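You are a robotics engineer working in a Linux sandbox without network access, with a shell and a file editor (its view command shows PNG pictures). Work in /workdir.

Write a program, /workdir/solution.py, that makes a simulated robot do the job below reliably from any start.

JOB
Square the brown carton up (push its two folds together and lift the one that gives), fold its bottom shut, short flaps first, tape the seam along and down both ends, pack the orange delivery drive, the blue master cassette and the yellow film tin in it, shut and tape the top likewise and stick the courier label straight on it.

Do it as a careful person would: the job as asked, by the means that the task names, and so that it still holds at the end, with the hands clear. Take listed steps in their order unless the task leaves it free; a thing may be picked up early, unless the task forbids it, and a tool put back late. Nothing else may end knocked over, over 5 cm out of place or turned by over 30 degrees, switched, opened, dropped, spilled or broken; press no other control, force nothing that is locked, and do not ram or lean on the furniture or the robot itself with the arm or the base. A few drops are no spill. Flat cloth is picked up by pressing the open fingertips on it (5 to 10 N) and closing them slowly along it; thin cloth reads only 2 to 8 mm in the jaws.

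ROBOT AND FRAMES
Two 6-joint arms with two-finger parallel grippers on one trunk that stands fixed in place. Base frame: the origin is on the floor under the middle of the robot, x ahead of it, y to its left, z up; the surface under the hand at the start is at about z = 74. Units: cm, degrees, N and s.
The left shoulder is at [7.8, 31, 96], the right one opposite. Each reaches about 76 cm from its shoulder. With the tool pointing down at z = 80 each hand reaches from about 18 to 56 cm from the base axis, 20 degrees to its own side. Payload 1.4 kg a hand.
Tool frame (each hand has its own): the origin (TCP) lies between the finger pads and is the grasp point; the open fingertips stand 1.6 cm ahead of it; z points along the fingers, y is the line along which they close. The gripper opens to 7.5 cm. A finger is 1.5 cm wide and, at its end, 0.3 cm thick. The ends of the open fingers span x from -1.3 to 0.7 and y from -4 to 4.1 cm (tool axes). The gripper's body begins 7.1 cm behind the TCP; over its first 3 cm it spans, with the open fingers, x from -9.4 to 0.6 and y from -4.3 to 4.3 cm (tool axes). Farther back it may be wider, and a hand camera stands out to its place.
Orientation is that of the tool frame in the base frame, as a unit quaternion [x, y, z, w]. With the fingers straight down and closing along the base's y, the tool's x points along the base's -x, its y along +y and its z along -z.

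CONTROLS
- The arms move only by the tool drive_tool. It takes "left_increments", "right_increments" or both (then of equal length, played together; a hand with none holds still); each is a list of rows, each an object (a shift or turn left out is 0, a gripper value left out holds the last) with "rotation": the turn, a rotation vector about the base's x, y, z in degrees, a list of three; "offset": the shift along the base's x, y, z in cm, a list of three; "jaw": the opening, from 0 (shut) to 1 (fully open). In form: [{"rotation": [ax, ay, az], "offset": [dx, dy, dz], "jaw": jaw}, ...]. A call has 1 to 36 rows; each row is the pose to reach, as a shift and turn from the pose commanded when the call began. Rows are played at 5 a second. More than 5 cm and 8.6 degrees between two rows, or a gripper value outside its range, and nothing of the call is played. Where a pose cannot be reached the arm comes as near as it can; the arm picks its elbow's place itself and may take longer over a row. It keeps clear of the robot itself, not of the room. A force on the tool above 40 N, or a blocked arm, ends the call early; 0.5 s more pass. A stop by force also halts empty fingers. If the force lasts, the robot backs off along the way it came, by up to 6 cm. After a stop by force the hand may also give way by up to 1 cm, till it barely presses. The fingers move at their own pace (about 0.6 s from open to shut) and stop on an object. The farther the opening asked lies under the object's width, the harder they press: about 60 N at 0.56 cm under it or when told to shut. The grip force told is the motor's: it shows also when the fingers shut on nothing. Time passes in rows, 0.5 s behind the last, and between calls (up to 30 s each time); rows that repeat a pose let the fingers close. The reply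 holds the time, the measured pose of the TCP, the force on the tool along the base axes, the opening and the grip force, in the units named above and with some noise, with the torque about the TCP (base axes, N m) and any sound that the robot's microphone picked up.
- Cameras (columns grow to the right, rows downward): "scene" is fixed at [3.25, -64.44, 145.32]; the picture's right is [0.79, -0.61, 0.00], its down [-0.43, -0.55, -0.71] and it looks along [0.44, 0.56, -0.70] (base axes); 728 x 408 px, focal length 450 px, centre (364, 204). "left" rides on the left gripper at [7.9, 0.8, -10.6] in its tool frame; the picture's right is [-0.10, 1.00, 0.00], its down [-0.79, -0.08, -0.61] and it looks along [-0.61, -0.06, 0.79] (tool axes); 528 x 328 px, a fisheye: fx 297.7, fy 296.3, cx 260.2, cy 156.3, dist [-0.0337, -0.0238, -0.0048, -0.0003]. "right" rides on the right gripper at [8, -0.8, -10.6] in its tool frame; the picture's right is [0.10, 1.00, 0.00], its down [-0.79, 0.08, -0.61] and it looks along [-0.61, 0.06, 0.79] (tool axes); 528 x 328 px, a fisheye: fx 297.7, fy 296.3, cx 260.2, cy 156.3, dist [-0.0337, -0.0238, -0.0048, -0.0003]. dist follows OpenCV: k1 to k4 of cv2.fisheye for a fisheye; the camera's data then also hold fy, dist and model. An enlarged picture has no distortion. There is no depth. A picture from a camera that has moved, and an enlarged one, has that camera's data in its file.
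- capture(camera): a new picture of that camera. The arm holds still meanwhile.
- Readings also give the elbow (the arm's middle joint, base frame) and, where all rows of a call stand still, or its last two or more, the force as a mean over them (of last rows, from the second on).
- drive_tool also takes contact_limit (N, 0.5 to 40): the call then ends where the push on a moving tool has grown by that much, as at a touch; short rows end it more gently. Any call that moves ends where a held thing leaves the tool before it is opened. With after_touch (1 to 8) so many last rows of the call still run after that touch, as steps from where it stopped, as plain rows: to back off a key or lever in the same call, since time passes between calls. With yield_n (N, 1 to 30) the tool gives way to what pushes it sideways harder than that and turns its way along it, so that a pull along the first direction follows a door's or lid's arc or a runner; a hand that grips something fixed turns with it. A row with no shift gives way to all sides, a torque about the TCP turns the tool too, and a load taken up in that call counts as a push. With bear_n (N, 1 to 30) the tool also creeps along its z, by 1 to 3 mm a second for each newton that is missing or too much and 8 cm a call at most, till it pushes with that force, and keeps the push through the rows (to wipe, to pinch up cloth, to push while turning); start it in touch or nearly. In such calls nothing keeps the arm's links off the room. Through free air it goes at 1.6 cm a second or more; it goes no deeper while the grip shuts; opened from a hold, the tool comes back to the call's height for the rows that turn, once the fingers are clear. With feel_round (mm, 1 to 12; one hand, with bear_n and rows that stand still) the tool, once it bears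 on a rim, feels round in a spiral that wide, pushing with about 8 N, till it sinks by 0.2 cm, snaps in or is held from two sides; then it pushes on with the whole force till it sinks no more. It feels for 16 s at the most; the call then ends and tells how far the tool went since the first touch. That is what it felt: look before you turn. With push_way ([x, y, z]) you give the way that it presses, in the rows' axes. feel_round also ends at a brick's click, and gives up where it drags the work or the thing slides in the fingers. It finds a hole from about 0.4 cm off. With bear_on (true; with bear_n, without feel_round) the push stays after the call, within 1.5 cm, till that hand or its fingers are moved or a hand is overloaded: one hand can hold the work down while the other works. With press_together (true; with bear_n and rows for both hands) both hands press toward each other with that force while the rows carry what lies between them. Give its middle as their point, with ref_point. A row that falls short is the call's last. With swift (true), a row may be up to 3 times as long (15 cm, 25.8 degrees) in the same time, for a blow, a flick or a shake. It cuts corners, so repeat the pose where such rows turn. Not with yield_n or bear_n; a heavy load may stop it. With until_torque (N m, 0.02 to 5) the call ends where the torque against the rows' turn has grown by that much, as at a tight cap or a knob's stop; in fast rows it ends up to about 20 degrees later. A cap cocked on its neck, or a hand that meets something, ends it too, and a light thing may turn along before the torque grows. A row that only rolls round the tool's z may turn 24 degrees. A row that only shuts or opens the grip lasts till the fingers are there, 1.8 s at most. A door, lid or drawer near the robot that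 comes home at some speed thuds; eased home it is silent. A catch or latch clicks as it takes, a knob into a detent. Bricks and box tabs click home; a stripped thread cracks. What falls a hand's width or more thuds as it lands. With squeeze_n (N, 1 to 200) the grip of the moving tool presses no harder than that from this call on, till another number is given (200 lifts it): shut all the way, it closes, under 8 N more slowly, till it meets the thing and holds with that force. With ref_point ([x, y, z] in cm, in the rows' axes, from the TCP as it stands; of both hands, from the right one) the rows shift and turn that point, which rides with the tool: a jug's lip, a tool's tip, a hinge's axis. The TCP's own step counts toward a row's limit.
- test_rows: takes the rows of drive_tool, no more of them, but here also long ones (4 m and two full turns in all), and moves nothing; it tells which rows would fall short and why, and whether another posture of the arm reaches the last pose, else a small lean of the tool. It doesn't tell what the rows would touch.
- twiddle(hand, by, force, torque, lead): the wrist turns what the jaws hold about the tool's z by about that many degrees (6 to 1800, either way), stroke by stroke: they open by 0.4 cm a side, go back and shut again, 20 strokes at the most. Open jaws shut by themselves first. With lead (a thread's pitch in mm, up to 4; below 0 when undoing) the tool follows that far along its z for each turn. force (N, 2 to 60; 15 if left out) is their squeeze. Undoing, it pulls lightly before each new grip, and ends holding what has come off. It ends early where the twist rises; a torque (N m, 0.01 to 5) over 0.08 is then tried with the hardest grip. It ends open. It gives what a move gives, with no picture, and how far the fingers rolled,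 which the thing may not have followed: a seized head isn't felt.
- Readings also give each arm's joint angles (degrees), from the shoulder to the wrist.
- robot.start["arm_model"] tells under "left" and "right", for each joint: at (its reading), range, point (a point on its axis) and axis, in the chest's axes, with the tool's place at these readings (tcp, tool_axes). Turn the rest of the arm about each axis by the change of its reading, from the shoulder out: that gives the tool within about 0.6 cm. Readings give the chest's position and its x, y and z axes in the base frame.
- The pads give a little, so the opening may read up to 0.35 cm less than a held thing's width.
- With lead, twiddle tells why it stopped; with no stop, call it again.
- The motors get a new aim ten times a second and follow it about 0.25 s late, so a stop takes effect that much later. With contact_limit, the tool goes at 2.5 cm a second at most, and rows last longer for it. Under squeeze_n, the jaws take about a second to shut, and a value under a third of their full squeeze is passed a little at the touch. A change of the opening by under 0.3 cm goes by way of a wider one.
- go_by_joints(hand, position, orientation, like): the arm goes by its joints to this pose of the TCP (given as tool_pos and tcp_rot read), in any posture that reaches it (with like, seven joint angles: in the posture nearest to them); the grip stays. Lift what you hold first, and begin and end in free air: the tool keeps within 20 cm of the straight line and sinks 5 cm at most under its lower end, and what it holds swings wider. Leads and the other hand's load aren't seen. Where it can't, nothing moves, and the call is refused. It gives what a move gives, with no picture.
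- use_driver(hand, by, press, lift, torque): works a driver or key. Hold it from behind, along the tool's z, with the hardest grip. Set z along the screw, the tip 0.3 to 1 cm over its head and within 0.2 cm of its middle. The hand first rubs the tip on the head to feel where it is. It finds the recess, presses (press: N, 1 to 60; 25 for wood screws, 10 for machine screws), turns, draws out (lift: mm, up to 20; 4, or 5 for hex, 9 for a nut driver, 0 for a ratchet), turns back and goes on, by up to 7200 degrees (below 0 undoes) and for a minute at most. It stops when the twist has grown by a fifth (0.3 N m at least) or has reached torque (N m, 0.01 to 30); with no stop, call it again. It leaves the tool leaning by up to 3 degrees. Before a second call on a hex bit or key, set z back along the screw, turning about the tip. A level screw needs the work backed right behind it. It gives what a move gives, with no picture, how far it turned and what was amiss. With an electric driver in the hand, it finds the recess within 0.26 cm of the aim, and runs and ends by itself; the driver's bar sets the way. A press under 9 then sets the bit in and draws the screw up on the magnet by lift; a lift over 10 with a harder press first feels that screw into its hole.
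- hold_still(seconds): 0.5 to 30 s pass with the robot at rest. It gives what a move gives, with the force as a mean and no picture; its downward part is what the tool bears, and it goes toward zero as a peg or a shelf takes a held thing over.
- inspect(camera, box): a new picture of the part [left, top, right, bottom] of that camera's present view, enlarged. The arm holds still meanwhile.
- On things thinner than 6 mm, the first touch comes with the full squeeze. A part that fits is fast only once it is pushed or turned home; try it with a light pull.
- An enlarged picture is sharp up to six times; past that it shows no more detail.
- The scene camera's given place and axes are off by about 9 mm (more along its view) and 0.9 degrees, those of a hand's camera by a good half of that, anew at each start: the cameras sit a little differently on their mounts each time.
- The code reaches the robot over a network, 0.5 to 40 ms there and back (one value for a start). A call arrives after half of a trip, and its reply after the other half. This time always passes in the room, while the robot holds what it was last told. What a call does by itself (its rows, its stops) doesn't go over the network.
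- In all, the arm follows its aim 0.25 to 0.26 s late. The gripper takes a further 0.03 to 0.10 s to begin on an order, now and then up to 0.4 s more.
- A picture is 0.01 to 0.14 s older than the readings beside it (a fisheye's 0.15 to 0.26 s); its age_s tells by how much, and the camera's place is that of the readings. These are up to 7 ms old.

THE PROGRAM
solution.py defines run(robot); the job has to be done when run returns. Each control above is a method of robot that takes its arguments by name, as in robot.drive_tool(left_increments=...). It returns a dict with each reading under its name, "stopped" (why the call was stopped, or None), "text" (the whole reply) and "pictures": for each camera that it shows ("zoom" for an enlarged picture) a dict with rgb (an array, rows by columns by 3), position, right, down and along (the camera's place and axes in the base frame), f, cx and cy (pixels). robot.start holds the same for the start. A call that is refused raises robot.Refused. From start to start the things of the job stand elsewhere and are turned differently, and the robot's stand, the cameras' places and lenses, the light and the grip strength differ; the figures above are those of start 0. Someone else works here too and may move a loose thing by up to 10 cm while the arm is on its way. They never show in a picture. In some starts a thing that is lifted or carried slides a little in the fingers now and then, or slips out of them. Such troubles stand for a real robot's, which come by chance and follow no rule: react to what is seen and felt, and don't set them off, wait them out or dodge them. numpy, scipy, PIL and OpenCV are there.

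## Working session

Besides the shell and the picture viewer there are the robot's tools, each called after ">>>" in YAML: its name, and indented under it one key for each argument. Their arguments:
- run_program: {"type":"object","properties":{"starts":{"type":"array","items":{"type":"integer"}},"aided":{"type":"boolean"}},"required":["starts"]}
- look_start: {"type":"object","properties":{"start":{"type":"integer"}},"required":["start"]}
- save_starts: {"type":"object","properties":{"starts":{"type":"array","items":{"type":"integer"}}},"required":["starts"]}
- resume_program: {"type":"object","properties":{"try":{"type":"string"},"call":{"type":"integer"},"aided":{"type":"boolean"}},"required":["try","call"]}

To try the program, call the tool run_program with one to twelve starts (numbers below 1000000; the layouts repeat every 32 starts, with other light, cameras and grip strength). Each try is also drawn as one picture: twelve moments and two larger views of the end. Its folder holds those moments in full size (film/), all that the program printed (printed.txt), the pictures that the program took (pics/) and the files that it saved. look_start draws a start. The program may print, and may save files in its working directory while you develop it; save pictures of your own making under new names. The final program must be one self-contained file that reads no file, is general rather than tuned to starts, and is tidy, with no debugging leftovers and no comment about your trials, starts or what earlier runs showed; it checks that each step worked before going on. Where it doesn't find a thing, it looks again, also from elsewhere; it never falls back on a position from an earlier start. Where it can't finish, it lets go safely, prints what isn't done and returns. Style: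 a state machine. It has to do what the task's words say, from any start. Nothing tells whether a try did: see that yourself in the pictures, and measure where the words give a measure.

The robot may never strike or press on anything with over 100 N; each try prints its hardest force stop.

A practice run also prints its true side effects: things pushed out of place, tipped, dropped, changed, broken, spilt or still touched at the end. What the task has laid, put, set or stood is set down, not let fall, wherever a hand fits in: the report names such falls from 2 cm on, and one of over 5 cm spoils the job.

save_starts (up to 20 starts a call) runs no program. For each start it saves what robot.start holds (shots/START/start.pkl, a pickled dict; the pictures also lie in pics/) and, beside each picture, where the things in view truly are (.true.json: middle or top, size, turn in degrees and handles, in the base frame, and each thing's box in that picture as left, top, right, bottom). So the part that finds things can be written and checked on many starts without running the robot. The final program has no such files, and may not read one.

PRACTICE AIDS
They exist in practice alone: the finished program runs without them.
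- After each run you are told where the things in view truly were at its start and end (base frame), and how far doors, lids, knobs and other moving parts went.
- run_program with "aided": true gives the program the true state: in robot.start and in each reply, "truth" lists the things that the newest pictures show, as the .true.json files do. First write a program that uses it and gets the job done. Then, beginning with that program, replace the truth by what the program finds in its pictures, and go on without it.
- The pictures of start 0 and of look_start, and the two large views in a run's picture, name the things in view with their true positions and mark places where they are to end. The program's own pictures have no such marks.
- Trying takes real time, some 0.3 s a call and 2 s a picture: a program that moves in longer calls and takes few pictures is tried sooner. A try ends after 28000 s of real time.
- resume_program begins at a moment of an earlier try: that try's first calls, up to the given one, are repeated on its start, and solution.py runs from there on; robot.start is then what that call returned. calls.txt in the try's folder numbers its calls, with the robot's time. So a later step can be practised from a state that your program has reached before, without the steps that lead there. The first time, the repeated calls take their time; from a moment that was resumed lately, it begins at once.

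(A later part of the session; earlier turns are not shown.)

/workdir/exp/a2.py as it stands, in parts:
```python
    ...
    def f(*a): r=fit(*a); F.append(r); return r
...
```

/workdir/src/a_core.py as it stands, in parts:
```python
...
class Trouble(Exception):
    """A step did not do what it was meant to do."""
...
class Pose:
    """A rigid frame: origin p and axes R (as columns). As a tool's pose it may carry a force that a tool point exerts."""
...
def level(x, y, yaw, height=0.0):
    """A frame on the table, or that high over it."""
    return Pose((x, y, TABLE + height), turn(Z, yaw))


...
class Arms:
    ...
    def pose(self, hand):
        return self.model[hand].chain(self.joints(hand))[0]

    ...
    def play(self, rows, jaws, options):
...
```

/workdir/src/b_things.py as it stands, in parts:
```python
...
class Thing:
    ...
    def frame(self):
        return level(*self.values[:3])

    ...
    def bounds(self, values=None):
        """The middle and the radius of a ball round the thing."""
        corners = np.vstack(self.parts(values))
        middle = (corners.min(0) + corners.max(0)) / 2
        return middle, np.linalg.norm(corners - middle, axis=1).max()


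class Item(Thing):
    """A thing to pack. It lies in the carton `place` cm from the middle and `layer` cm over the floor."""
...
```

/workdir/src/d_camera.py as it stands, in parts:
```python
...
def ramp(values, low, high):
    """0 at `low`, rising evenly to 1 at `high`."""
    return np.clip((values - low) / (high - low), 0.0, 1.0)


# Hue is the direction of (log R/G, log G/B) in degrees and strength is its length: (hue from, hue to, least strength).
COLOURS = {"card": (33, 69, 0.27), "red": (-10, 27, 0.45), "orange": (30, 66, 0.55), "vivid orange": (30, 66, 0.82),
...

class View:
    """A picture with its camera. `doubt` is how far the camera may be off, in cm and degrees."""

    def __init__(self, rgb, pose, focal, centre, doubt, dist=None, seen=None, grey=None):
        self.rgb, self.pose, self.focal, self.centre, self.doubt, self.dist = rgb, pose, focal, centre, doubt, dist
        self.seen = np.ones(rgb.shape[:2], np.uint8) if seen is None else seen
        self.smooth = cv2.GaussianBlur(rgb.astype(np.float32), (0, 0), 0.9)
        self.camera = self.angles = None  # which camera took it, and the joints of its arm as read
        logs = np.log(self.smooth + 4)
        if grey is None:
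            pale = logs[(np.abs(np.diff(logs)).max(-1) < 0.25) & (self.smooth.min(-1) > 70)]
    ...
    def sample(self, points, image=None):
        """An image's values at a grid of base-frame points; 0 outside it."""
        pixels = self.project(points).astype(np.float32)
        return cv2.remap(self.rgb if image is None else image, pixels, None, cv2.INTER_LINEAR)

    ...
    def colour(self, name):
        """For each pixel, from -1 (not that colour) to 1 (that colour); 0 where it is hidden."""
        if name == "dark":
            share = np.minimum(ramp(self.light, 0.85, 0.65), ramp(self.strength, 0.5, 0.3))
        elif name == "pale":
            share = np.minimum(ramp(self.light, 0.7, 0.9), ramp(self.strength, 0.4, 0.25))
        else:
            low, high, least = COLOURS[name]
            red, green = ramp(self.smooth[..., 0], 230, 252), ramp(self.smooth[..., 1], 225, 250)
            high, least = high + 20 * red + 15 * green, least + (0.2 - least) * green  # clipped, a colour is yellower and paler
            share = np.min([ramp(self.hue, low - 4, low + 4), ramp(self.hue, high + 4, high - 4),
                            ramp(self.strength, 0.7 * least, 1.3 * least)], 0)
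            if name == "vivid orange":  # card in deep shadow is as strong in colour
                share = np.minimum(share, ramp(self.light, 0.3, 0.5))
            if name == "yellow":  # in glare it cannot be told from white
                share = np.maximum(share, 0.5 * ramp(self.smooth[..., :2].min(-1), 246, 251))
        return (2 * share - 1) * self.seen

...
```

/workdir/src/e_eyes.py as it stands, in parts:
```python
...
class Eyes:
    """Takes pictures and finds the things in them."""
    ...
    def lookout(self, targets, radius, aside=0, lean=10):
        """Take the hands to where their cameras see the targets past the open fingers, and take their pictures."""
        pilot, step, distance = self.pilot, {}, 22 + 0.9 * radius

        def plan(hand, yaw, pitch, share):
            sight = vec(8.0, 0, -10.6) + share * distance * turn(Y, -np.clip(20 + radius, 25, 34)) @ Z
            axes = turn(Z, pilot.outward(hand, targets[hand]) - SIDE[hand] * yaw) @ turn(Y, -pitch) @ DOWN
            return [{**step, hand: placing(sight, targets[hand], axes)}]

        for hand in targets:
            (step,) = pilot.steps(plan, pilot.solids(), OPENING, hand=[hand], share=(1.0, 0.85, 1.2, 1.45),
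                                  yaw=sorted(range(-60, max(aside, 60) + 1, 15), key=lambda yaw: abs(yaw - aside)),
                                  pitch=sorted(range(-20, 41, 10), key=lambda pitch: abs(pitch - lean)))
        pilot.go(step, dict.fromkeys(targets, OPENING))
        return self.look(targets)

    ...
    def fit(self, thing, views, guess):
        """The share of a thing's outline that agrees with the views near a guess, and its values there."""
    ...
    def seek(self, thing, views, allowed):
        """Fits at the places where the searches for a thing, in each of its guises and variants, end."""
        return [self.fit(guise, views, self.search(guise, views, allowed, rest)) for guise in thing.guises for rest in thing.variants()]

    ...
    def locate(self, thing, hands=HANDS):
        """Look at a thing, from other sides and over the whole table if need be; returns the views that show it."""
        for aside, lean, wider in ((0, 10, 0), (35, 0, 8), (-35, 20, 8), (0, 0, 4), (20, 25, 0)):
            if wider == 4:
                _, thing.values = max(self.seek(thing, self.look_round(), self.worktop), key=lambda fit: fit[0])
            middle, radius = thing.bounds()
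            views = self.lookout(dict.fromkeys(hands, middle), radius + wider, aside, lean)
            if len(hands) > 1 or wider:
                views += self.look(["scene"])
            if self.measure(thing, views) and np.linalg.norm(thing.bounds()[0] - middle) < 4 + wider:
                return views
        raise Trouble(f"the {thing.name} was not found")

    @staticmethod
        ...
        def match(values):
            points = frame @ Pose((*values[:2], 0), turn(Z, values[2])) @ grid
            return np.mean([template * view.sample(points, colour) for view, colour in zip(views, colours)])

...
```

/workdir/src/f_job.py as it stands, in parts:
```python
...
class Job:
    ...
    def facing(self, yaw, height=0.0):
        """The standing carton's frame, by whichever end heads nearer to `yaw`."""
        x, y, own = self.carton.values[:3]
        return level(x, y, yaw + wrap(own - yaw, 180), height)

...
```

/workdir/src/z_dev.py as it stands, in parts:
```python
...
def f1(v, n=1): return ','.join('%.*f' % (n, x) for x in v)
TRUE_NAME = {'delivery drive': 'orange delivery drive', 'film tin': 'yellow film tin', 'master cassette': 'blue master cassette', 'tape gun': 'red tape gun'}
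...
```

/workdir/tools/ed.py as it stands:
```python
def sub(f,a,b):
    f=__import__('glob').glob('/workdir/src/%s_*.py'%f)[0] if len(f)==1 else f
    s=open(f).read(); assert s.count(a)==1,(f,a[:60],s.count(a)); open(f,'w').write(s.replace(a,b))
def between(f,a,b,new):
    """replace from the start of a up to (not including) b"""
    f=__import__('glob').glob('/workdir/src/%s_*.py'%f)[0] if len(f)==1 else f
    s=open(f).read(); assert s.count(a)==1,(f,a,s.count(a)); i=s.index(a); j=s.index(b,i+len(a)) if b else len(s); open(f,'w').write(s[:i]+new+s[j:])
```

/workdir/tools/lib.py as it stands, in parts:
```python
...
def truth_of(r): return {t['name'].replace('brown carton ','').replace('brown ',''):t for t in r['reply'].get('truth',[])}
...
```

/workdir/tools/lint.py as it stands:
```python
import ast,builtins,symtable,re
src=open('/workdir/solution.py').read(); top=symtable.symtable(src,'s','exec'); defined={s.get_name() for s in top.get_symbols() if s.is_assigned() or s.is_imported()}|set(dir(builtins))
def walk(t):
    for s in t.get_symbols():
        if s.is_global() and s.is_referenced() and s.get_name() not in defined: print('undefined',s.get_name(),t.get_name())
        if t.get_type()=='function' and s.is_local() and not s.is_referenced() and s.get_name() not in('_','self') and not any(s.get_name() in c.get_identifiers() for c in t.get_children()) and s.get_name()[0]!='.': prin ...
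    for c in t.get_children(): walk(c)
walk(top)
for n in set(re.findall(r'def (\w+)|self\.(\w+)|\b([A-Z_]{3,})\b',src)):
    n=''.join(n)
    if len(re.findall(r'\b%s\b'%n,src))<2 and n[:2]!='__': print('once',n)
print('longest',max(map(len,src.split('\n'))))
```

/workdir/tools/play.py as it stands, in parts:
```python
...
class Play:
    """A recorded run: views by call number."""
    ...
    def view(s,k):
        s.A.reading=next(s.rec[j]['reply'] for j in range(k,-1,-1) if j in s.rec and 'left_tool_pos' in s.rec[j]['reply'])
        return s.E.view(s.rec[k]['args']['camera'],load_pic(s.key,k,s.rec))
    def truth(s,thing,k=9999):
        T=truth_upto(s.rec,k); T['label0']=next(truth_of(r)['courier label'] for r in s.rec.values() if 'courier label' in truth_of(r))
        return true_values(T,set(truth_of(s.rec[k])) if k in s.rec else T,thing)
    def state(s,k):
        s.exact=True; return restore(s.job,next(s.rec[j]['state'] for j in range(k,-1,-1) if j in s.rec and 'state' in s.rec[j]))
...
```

View /workdir/tmp/m.png

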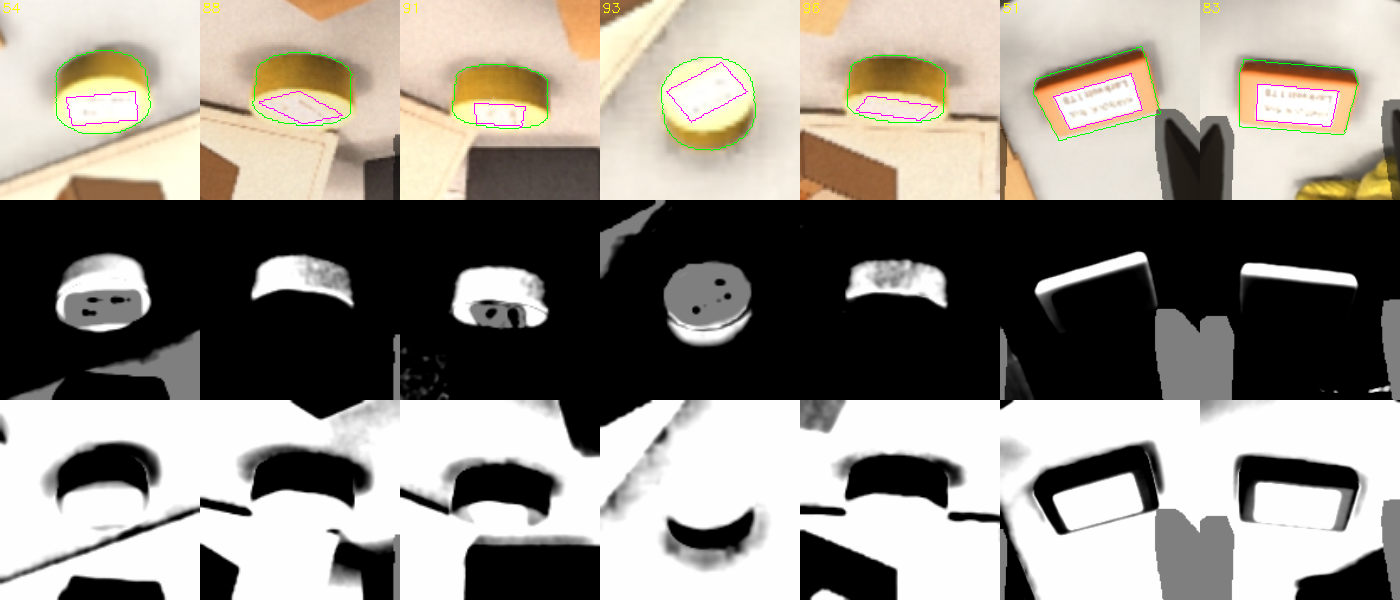

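```bash
cd /workdir && cat > tools/itemset.py <<'E'
# cache of item views (cuts) with truth from aided runs
import re,sys
exec(open('/workdir/tools/play.py').read())
C='/workdir/tmp/items.pkl'; out=pickle.load(open(C,'rb')) if os.path.exists(C) else {}
for d in sorted(glob.glob('/workdir/runs/0[89]*_start*/shares.txt')):
    run,st=map(int,re.findall(r'(\d+)_start(\d+)',d)[0])
    if any(k[:2]==(run,st) for k in out): continue
    P=Play(run,st); P.state(75)
    for l in open(d):
        m=re.match(r'(\d+) (delivery drive|film tin|master cassette) (\S+)',l)
        if not m: continue
        k=int(m[1]); it=next(i for i in P.job.items if i.name==m[2])
        if k not in P.rec or TRUE_NAME[it.name] not in truth_of(P.rec[k]): continue
        v=P.view(k); t=P.truth(it,k); c=v.facing(it.bounds(t)[0],it.radius+7,int(10*(it.radius+7)))
        if c.seen.mean()>.3: out[run,st,k]=dict(name=it.name,t=t,rgb=c.rgb,seen=c.seen,p=c.pose.p,R=c.pose.R,f=c.focal,c=c.centre,doubt=c.doubt,grey=c.grey,share=float(m[3]),cam=v.camera,top=np.percentile(v.smooth.reshape(-1,3),99.7,axis=0))
pickle.dump(out,open(C,'wb')); print(len(out))
E
time python3 tools/itemset.py; cat > tmp/tops.py <<'E'
exec(open('/workdir/tools/play.py').read())
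D=pickle.load(open('/workdir/tmp/items.pkl','rb')); IT={i.name:i for i in [Item("delivery drive", "orange", (9.1, 5.5, 2.0), (6.4, 3.7), 3.6),Item("film tin", "yellow", (5.5, 5.5, 2.1), (3.9, 2.8), -5.6),Item("master cassette", "blue", (7.5, 5.2, 1.7), (6.0, 3.6), 0.5, layer=2.1)]}
def V(d): return View(d['rgb'],Pose(d['p'],d['R']),d['f'],d['c'],d['doubt'],seen=d['seen'],grey=d['grey'])
if __name__=='__main__':
  for nm,pts in (('delivery drive',[(3.9,0),(-3.9,0),(3.9,1),(-3.9,-1)]),('film tin',[(2.35*c,2.35*s) for c,s,_ in map(spoke,range(0,360,30))]),('master cassette',[(3.4,0),(-3.4,0),(0,2.2),(0,-2.2)])):
    rows=[]
    for k,d in D.items():
        if d['name']!=nm or d['cam']=='scene': continue
        v=V(d); it=IT[nm]; sh,val=Eyes(None,None).fit(it,[v],d['t']); g=level(*val,it.height)@np.array([[(x,y,0) for x,y in pts]])
        rows.append((np.median(v.sample(g,v.strength)),np.median(v.sample(g,v.hue)),np.median(v.sample(g,v.light)),np.median(v.sample(g,v.smooth)[0],0),np.exp(v.grey)-4,sh,k,d['top']))
    rows.sort(key=lambda r:r[0]); print(nm,len(rows),'strength pct',np.percentile([r[0] for r in rows],(5,25,50,95)),'hue',np.percentile([r[1] for r in rows],(2,50,98)),'light',np.percentile([r[2] for r in rows],(2,50,98)))
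    for r in rows[:9]: print('  s%.2f h%.0f l%.2f'%r[:3],f1(r[3],0),'grey',f1(r[4],0),'sh%.2f'%r[5],r[6],f1(r[7],0))
E
time python3 tmp/tops.py
```

```text
Traceback (most recent call last):
  File "/workdir/tools/itemset.py", line 8, in <module>
    P=Play(run,st); P.state(75)
                    ~~~~~~~^^^^
  File "<string>", line 16, in state
StopIteration

real	0m36.482s
user	0m20.746s
sys	0m0.927s
Traceback (most recent call last):
  File "/workdir/tmp/tops.py", line 2, in <module>
    D=pickle.load(open('/workdir/tmp/items.pkl','rb')); IT={i.name:i for i in [Item("delivery drive", "orange", (9.1, 5.5, 2.0), (6.4, 3.7), 3.6),Item("film tin", "yellow", (5.5, 5.5, 2.1), (3.9, 2.8), -5.6),Item("master cassette", "blue", (7.5, 5.2, 1.7), (6.0, 3.6), 0.5, layer=2.1)]}
                  ~~~~^^^^^^^^^^^^^^^^^^^^^^^^^^^^^^^
FileNotFoundError: [Errno 2] No such file or directory: '/workdir/tmp/items.pkl'

real	0m0.725s
user	0m0.733s
sys	0m0.076s
```

```bash
cd /workdir && sed -i 's/P.state(75)/P.state(130)/' tools/itemset.py && time python3 tools/itemset.py && time python3 tmp/tops.py
```

```text
637
delivery drive 194 strength pct [0.53 0.69 0.85 1.17] hue [49.14 52.76 60.63] light [1.02 1.27 1.48]
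  s0.34 h56 l1.09 255,206,147 grey 234,229,218 sh0.46 (83, 136, 83) 255,255,254
  s0.36 h61 l1.02 254,202,139 grey 249,235,225 sh0.67 (83, 58, 102) 255,255,254
  s0.36 h53 l1.09 252,191,135 grey 232,219,209 sh0.68 (82, 58, 46) 255,255,251
  s0.37 h53 l1.08 252,189,133 grey 232,219,209 sh0.69 (83, 58, 46) 255,255,251
  s0.40 h51 l1.11 253,192,134 grey 227,222,212 sh0.57 (83, 136, 51) 255,255,254
  s0.42 h50 l1.08 243,154,92 grey 225,213,203 sh0.81 (82, 58, 69) 255,253,247
  s0.43 h51 l1.07 227,150,93 grey 212,200,191 sh0.84 (83, 58, 93) 240,235,231
  s0.50 h57 l1.09 248,184,112 grey 226,224,215 sh0.88 (83, 131, 107) 255,255,255
  s0.52 h55 l1.22 254,184,113 grey 207,204,196 sh0.87 (83, 131, 116) 255,255,254
film tin 220 strength pct [0.32 0.59 0.74 1.22] hue [76.98 83.59 99.55] light [1.03 1.29 1.51]
  s0.01 h64 l1.02 201,196,168 grey 196,194,186 sh0.16 (83, 131, 391) 254,251,238
  s0.10 h-125 l0.03 0,0,0 grey 178,168,154 sh0.00 (82, 55, 97) 253,246,234
  s0.14 h99 l1.04 249,235,187 grey 244,225,205 sh0.31 (83, 136, 118) 255,245,226
  s0.15 h99 l1.06 241,228,181 grey 234,215,197 sh0.32 (83, 136, 88) 255,240,220
  s0.16 h102 l1.05 254,242,189 grey 249,230,210 sh0.28 (83, 136, 137) 255,252,234
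  s0.16 h101 l1.04 238,224,177 grey 233,215,197 sh0.30 (83, 136, 264) 254,235,218
  s0.16 h100 l1.05 245,230,181 grey 239,220,202 sh0.31 (83, 136, 167) 255,241,224
  s0.17 h100 l1.06 247,234,180 grey 240,221,202 sh0.28 (83, 136, 216) 255,244,227
  s0.17 h99 l1.05 242,229,175 grey 237,218,199 sh0.27 (83, 136, 234) 255,240,224
master cassette 207 strength pct [0.28 0.4  0.46 0.52] hue [-131.19 -126.12 -106.15] light [0.59 0.92 1.02]
  s0.00 h-4 l0.98 194,185,182 grey 198,189,186 sh0.03 (82, 54, 373) 239,220,204
  s0.07 h7 l1.14 168,159,148 grey 154,147,138 sh0.15 (83, 128, 433) 234,226,203
  s0.12 h-126 l1.08 205,200,196 grey 209,195,182 sh0.20 (80, 44, 435) 255,253,250
  s0.17 h-145 l0.03 0,0,0 grey 175,152,138 sh0.00 (82, 59, 108) 247,219,197
  s0.18 h-27 l0.93 146,124,116 grey 176,153,139 sh0.25 (82, 59, 105) 254,221,185
  s0.24 h-105 l0.98 139,149,172 grey 184,179,176 sh0.48 (80, 53, 348) 254,254,248
  s0.24 h-34 l1.00 138,121,120 grey 165,144,132 sh0.45 (82, 59, 119) 254,218,182
  s0.25 h-116 l0.92 136,137,160 grey 209,188,174 sh0.70 (82, 63, 81) 255,255,251
  s0.27 h-113 l1.00 143,158,197 grey 205,202,197 sh0.59 (83, 130, 53) 255,255,255
real	2m37.392s
user	1m28.293s
sys	0m4.505s

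real	0m55.763s
user	0m31.798s
sys	0m0.848s
```

```bash
cd /workdir && cat > tools/itemtest.py <<'E'
import sys; __name__='x'; exec(open('/workdir/tmp/tops.py').read())
E=Eyes(None,None); out={}
def one(k):
    d=D[k]; it=IT[d['name']]; v=V(d); it.values=d['t']+np.random.default_rng(k[2]).normal(0,(.7,.7,8)); F=[]
    fits=[E.fit(it,[v],it.values)]
    if fits[0][0]<.75: fits+=E.seek(it,[v],np.linalg.norm(E.MAP-it.frame.p,axis=-1)<14)
    sh,val=max(fits,key=lambda f:f[0]); return sh,np.linalg.norm((val-d['t'])[:2])
for k,d in D.items():
    if d['cam']!='scene' and (np.exp(d['grey']).max()>200 or k[2]%4==0): out[k]=one(k)
pickle.dump(out,open('/workdir/tmp/it_%s.pkl'%sys.argv[1],'wb'))
E
cat > tmp/e.py <<'E'
import sys; sys.path.insert(0,'tools')
from ed import *
between('d','# Hue is the direction','\n\nclass View','''# Hue is the direction of (log R/G, log G/B) in degrees and strength is its length.
# For each colour: hue from, hue to, least strength, and least strength where the picture is washed out.
COLOURS = {"card": (33, 69, 0.27, 0.2), "red": (-10, 27, 0.45, 0.2), "orange": (30, 66, 0.55, 0.25),
           "vivid orange": (30, 66, 0.82, 0.6), "yellow": (73, 100, 0.4, 0.12), "blue": (-160, -95, 0.17, 0.17)}
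''')
between('d','            low, high, least = COLOURS','            share = np.min([ramp(self.hue','''            low, high, least, faint = COLOURS[name]
            red, green = ramp(self.smooth[..., 0], 230, 252), ramp(self.smooth[..., 1], 225, 250)
            washed = np.maximum(green, ramp(self.light, 0.85, 1.0) * float(ramp(np.exp(self.grey.max()), 205, 232)))
            high, least = high + 20 * np.maximum(red, washed) + 15 * green, least + (faint - least) * washed
''')
sub('e','''        for aside, lean, wider in ((0, 10, 0), (35''','''        known = thing.values
        for aside, lean, wider in ((0, 10, 0), (35''')
sub('e','''                return views
        raise Trouble(f"the {thing.name} was not found")''','''                return views
        thing.values = known
        raise Trouble(f"the {thing.name} was not found")''')
sub('e','''        for hand in targets:
            (step,)''','''        pitches = range(-20, 41, 5 if radius < 6 else 10)  # a small thing is better seen from afar than at a slant
        for hand in targets:
            (step,)''')
sub('e','sorted(range(-20, 41, 10), key','sorted(pitches, key')
E
python3 tmp/e.py; (SRC=old/src_083 python3 tools/itemtest.py a & python3 tools/itemtest.py b; wait); cat > tools/itcmp.py <<'E'
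import pickle,numpy as np
a,b=(pickle.load(open('/workdir/tmp/it_%s.pkl'%n,'rb')) for n in 'ab'); D=pickle.load(open('/workdir/tmp/items.pkl','rb'))
for nm in ('delivery drive','film tin','master cassette'):
    ks=[k for k in a if D[k]['name']==nm]; A,B=np.array([a[k] for k in ks]),np.array([b[k] for k in ks]); print(nm,len(ks),A.mean(0).round(2),B.mean(0).round(2))
    print('  ',' '.join('%d/%d:%.2f>%.2f(%.1f)'%(k[1],k[2],a[k][0],*b[k]) for k in ks if min(a[k][0],b[k][0])<.62 or b[k][0]<a[k][0]-.08))
E
python3 tools/itcmp.py
```

```text
delivery drive 93 [0.85 0.65] [0.89 0.65]
   136/51:0.58>0.83(0.1) 136/83:0.44>0.70(0.5)
film tin 115 [0.86 0.75] [0.87 0.74]
   58/488:0.58>0.58(0.8) 132/78:0.93>0.81(0.8) 136/54:0.58>0.58(0.6) 136/88:0.34>0.34(2.2) 136/118:0.33>0.49(1.2) 136/137:0.29>0.42(1.2) 136/167:0.31>0.51(1.3) 136/186:0.29>0.44(1.4) 136/216:0.28>0.43(1.5) 136/234:0.28>0.45(1.4) 136/264:0.30>0.49(1.4)
master cassette 100 [0.9  0.77] [0.9  0.77]
   54/373:0.10>0.10(9.7) 59/108:0.00>0.00(2.0)
```

```bash
cd /workdir && ls && python3 tools/lint.py | grep -v unused; wc -l src/*.py; diff -r src old/src_083 | head -150
```

```text
exp
log.txt
old
pics
runs
shots
solution.py
src
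start0
tmp
tools
once INTER_NEAREST
once BORDER_CONSTANT
once REFUSED
once ROOM
once LACK
once inspect_ends
longest 314
   318 src/a_core.py
   152 src/b_things.py
   169 src/c_pilot.py
   217 src/d_camera.py
   253 src/e_eyes.py
   952 src/f_job.py
   214 src/z_dev.py
  2275 total
diff -r src/d_camera.py old/src_083/d_camera.py
8,11c8,10
< # Hue is the direction of (log R/G, log G/B) in degrees and strength is its length.
< # For each colour: hue from, hue to, least strength, and least strength where the picture is washed out.
< COLOURS = {"card": (33, 69, 0.27, 0.2), "red": (-10, 27, 0.45, 0.2), "orange": (30, 66, 0.55, 0.25),
<            "vivid orange": (30, 66, 0.82, 0.6), "yellow": (73, 100, 0.4, 0.12), "blue": (-160, -95, 0.17, 0.17)}
---
> # Hue is the direction of (log R/G, log G/B) in degrees and strength is its length: (hue from, hue to, least strength).
> COLOURS = {"card": (33, 69, 0.27), "red": (-10, 27, 0.45), "orange": (30, 66, 0.55), "vivid orange": (30, 66, 0.82),
>            "yellow": (73, 100, 0.4), "blue": (-160, -95, 0.17)}
92c91
<             low, high, least, faint = COLOURS[name]
---
>             low, high, least = COLOURS[name]
94,95c93
<             washed = np.maximum(green, ramp(self.light, 0.85, 1.0) * float(ramp(np.exp(self.grey.max()), 205, 232)))
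<             high, least = high + 20 * np.maximum(red, washed) + 15 * green, least + (faint - least) * washed
---
>             high, least = high + 20 * red + 15 * green, least + (0.2 - least) * green  # clipped, a colour is yellower and paler
diff -r src/e_eyes.py old/src_083/e_eyes.py
77d76
<         pitches = range(-20, 41, 5 if radius < 6 else 10)  # a small thing is better seen from afar than at a slant
81c80
<                                   pitch=sorted(pitches, key=lambda pitch: abs(pitch - lean)))
---
>                                   pitch=sorted(range(-20, 41, 10), key=lambda pitch: abs(pitch - lean)))
150d148
<         known = thing.values
160d157
<         thing.values = known
```

```bash
cd /workdir; ls tools; cat exp/a2.py
```

```text
build.py
cl.py
dr.py
ed.py
evalbox.py
final.py
itcmp.py
itemset.py
itemtest.py
jt.py
kin.py
last.sh
layouts.json
lib.py
lint.py
logs.sh
mh.py
mont.py
ne.py
plan.py
play.py
pp.py
pv.py
r5.sh
r6.sh
r7.sh
r8.sh
r9.sh
replica.py
rrun.py
side.py
su.py
sum.py
tp.py
tr.py
tv.py
# whole job with real vision; logs errors against the truth (if aided)
import functools, builtins
def instrument(job,s):
    E=job.eyes; aided=bool(s.T); inner=E.measure; fit=E.fit; F=[]
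    def f(*a): r=fit(*a); F.append(r); return r
    def measure(t,views,*a):
        F.clear(); ok=inner(t,views,*a); sh,v=max(F,key=lambda r:r[0]); e=0*v
        if aided:
            try: e=v-true_values(s.T,s.fresh,t); e[2]=wrap(e[2],180)*(t.name!='film tin')
            except Exception: pass
        if not ok or sh<.5 or (abs(e)>vec(2.5,1.5,5,6,15)[:len(e)]).any(): log('  #%d see %s %s %.2f err %s'%(s.n,t.name.split()[-1],'' if ok else 'NO',sh,f1(e)))
        print(s.n,t.name,'%.2f'%sh,f1(e),file=open('shares.txt','a'))
        return ok
    E.measure,E.fit=measure,f
    sight=Taper.sight
    def logged(self,*views):
        before=self.lid; sight(self,*views); log('  #%d sight shift %.1f roller'%(s.n,(before.inv()@self.lid.p)[1]),f1(self.roller())); aided and status(job,'  ')
    Taper.sight=logged; roll=Taper.roll; U=[]
    Taper.roll=lambda *a,**k:(lambda r:(U.append('.x'[r]),r)[1])(roll(*a,**k))
    for nm,w in (('up_far_end','on the far end'),('begin_seam','on the flaps'),('finish_seam','along the seam'),('down_near_end','on the near end')):
        setattr(Taper,nm,lambda t,g=getattr(Taper,nm),w=w:(U.clear(),g(t),log('  #%d'%s.n,w,''.join(U)))[1])
    fl=E.find_label; E.find_label=lambda *a:(lambda r:(log('  #%d label %.2f skew %.1f'%(s.n,*r)),r)[1])(fl(*a))
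    tc=E.tape_contrast; E.tape_contrast=lambda *a:(lambda r:(log('  #%d contrast'%s.n,' '.join('--' if np.isnan(x) else '%.0f'%(100*x) for x in r)),r)[1])(tc(*a))
    ar=View.area; View.area=lambda v,c,*a:(lambda r:(print(s.n,'area',c,'%.1f'%r,file=open('shares.txt','a')),r)[1])(ar(v,c,*a))
    pu=job.arms.push
    def push(*a):
        import sys; r=pu(*a)
        if sys._getframe(1).f_code.co_name=='feel': print(s.n,'feel',f1(r),file=open('shares.txt','a'))
        return r
    job.arms.push=push; lg=job.arms.lag
    job.arms.lag=lambda:(lambda r:(print(s.n,'lag %.1f'%r,file=open('shares.txt','a')),r)[1])(lg())
    globals()['print']=lambda *a,**k: builtins.print(*a,**k) if 'file' in k else (log('!! #%d'%s.n,*a),aided and ':' in str(a[0]) and 'Not done' not in a[0] and status(job,'  '))
    def wrapstate(name):
        g=getattr(job,name)
        @functools.wraps(g)
        def state():
            t0=time.process_time(); nxt=g()
            if aided: status(job,'== %s'%name)
            else: log('#%d t%.0f == %s'%(s.n,job.arms.reading['t'],name))
            snapshot(job,nxt and nxt.__name__); s.save()
            if name=='plan': log('  front %.0f flat'%E.front,f1(job.flat_place.p[:2],0),'tape',f1(job.tape_place.p[:2],0),'%.0f'%heading(job.tape_place.R[:,0]),'pack',f1(job.pack_place.p[:2],0),'%.0f'%heading(job.pack_place.R[:,0]))
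            if name=='look_inside' and aided and not job.unpacked:
                B,_=true_box(s.T,s.fresh); log('  ',[f1(B.inv()@s.T[TRUE_NAME[t.name]]['centre'])+' t%.0f'%s.T[TRUE_NAME[t.name]]['tilt'] for t in job.items if t not in job.unpacked])
            if name in OPT.get('v','').split(','): snap(s,job.carton.bounds()[0],18)
            return None if name==OPT.get('u') else nxt
        setattr(job,name,state)
    for n in STATES: 
        if hasattr(job,n): wrapstate(n)
    if 'r' in OPT:
        left=[int(OPT['r'])]; rec=job.recover
        def recover(*a):
            left[0]-=1
            if left[0]<0: snap(s,job.carton.bounds()[0],25); return False
            return rec(*a)
        job.recover=recover
STATES='survey turn_gun plan clear lay_out square_up widen stand_up true_up spread_flaps short_flaps long_flaps take_gun tape lay_gun_down check_tape turn_over pack look_inside take_label stick_label check_label tidy'.split()
def main(s):
    job=Job(s); instrument(job,s); trace_moves(job,OPT.get('t','').split(','))
    if s.saved: name=restore(job,s.saved); job.survey=getattr(job,OPT.get('s') or name)
    job.run(); log('cpu %.0f'%time.process_time())
```

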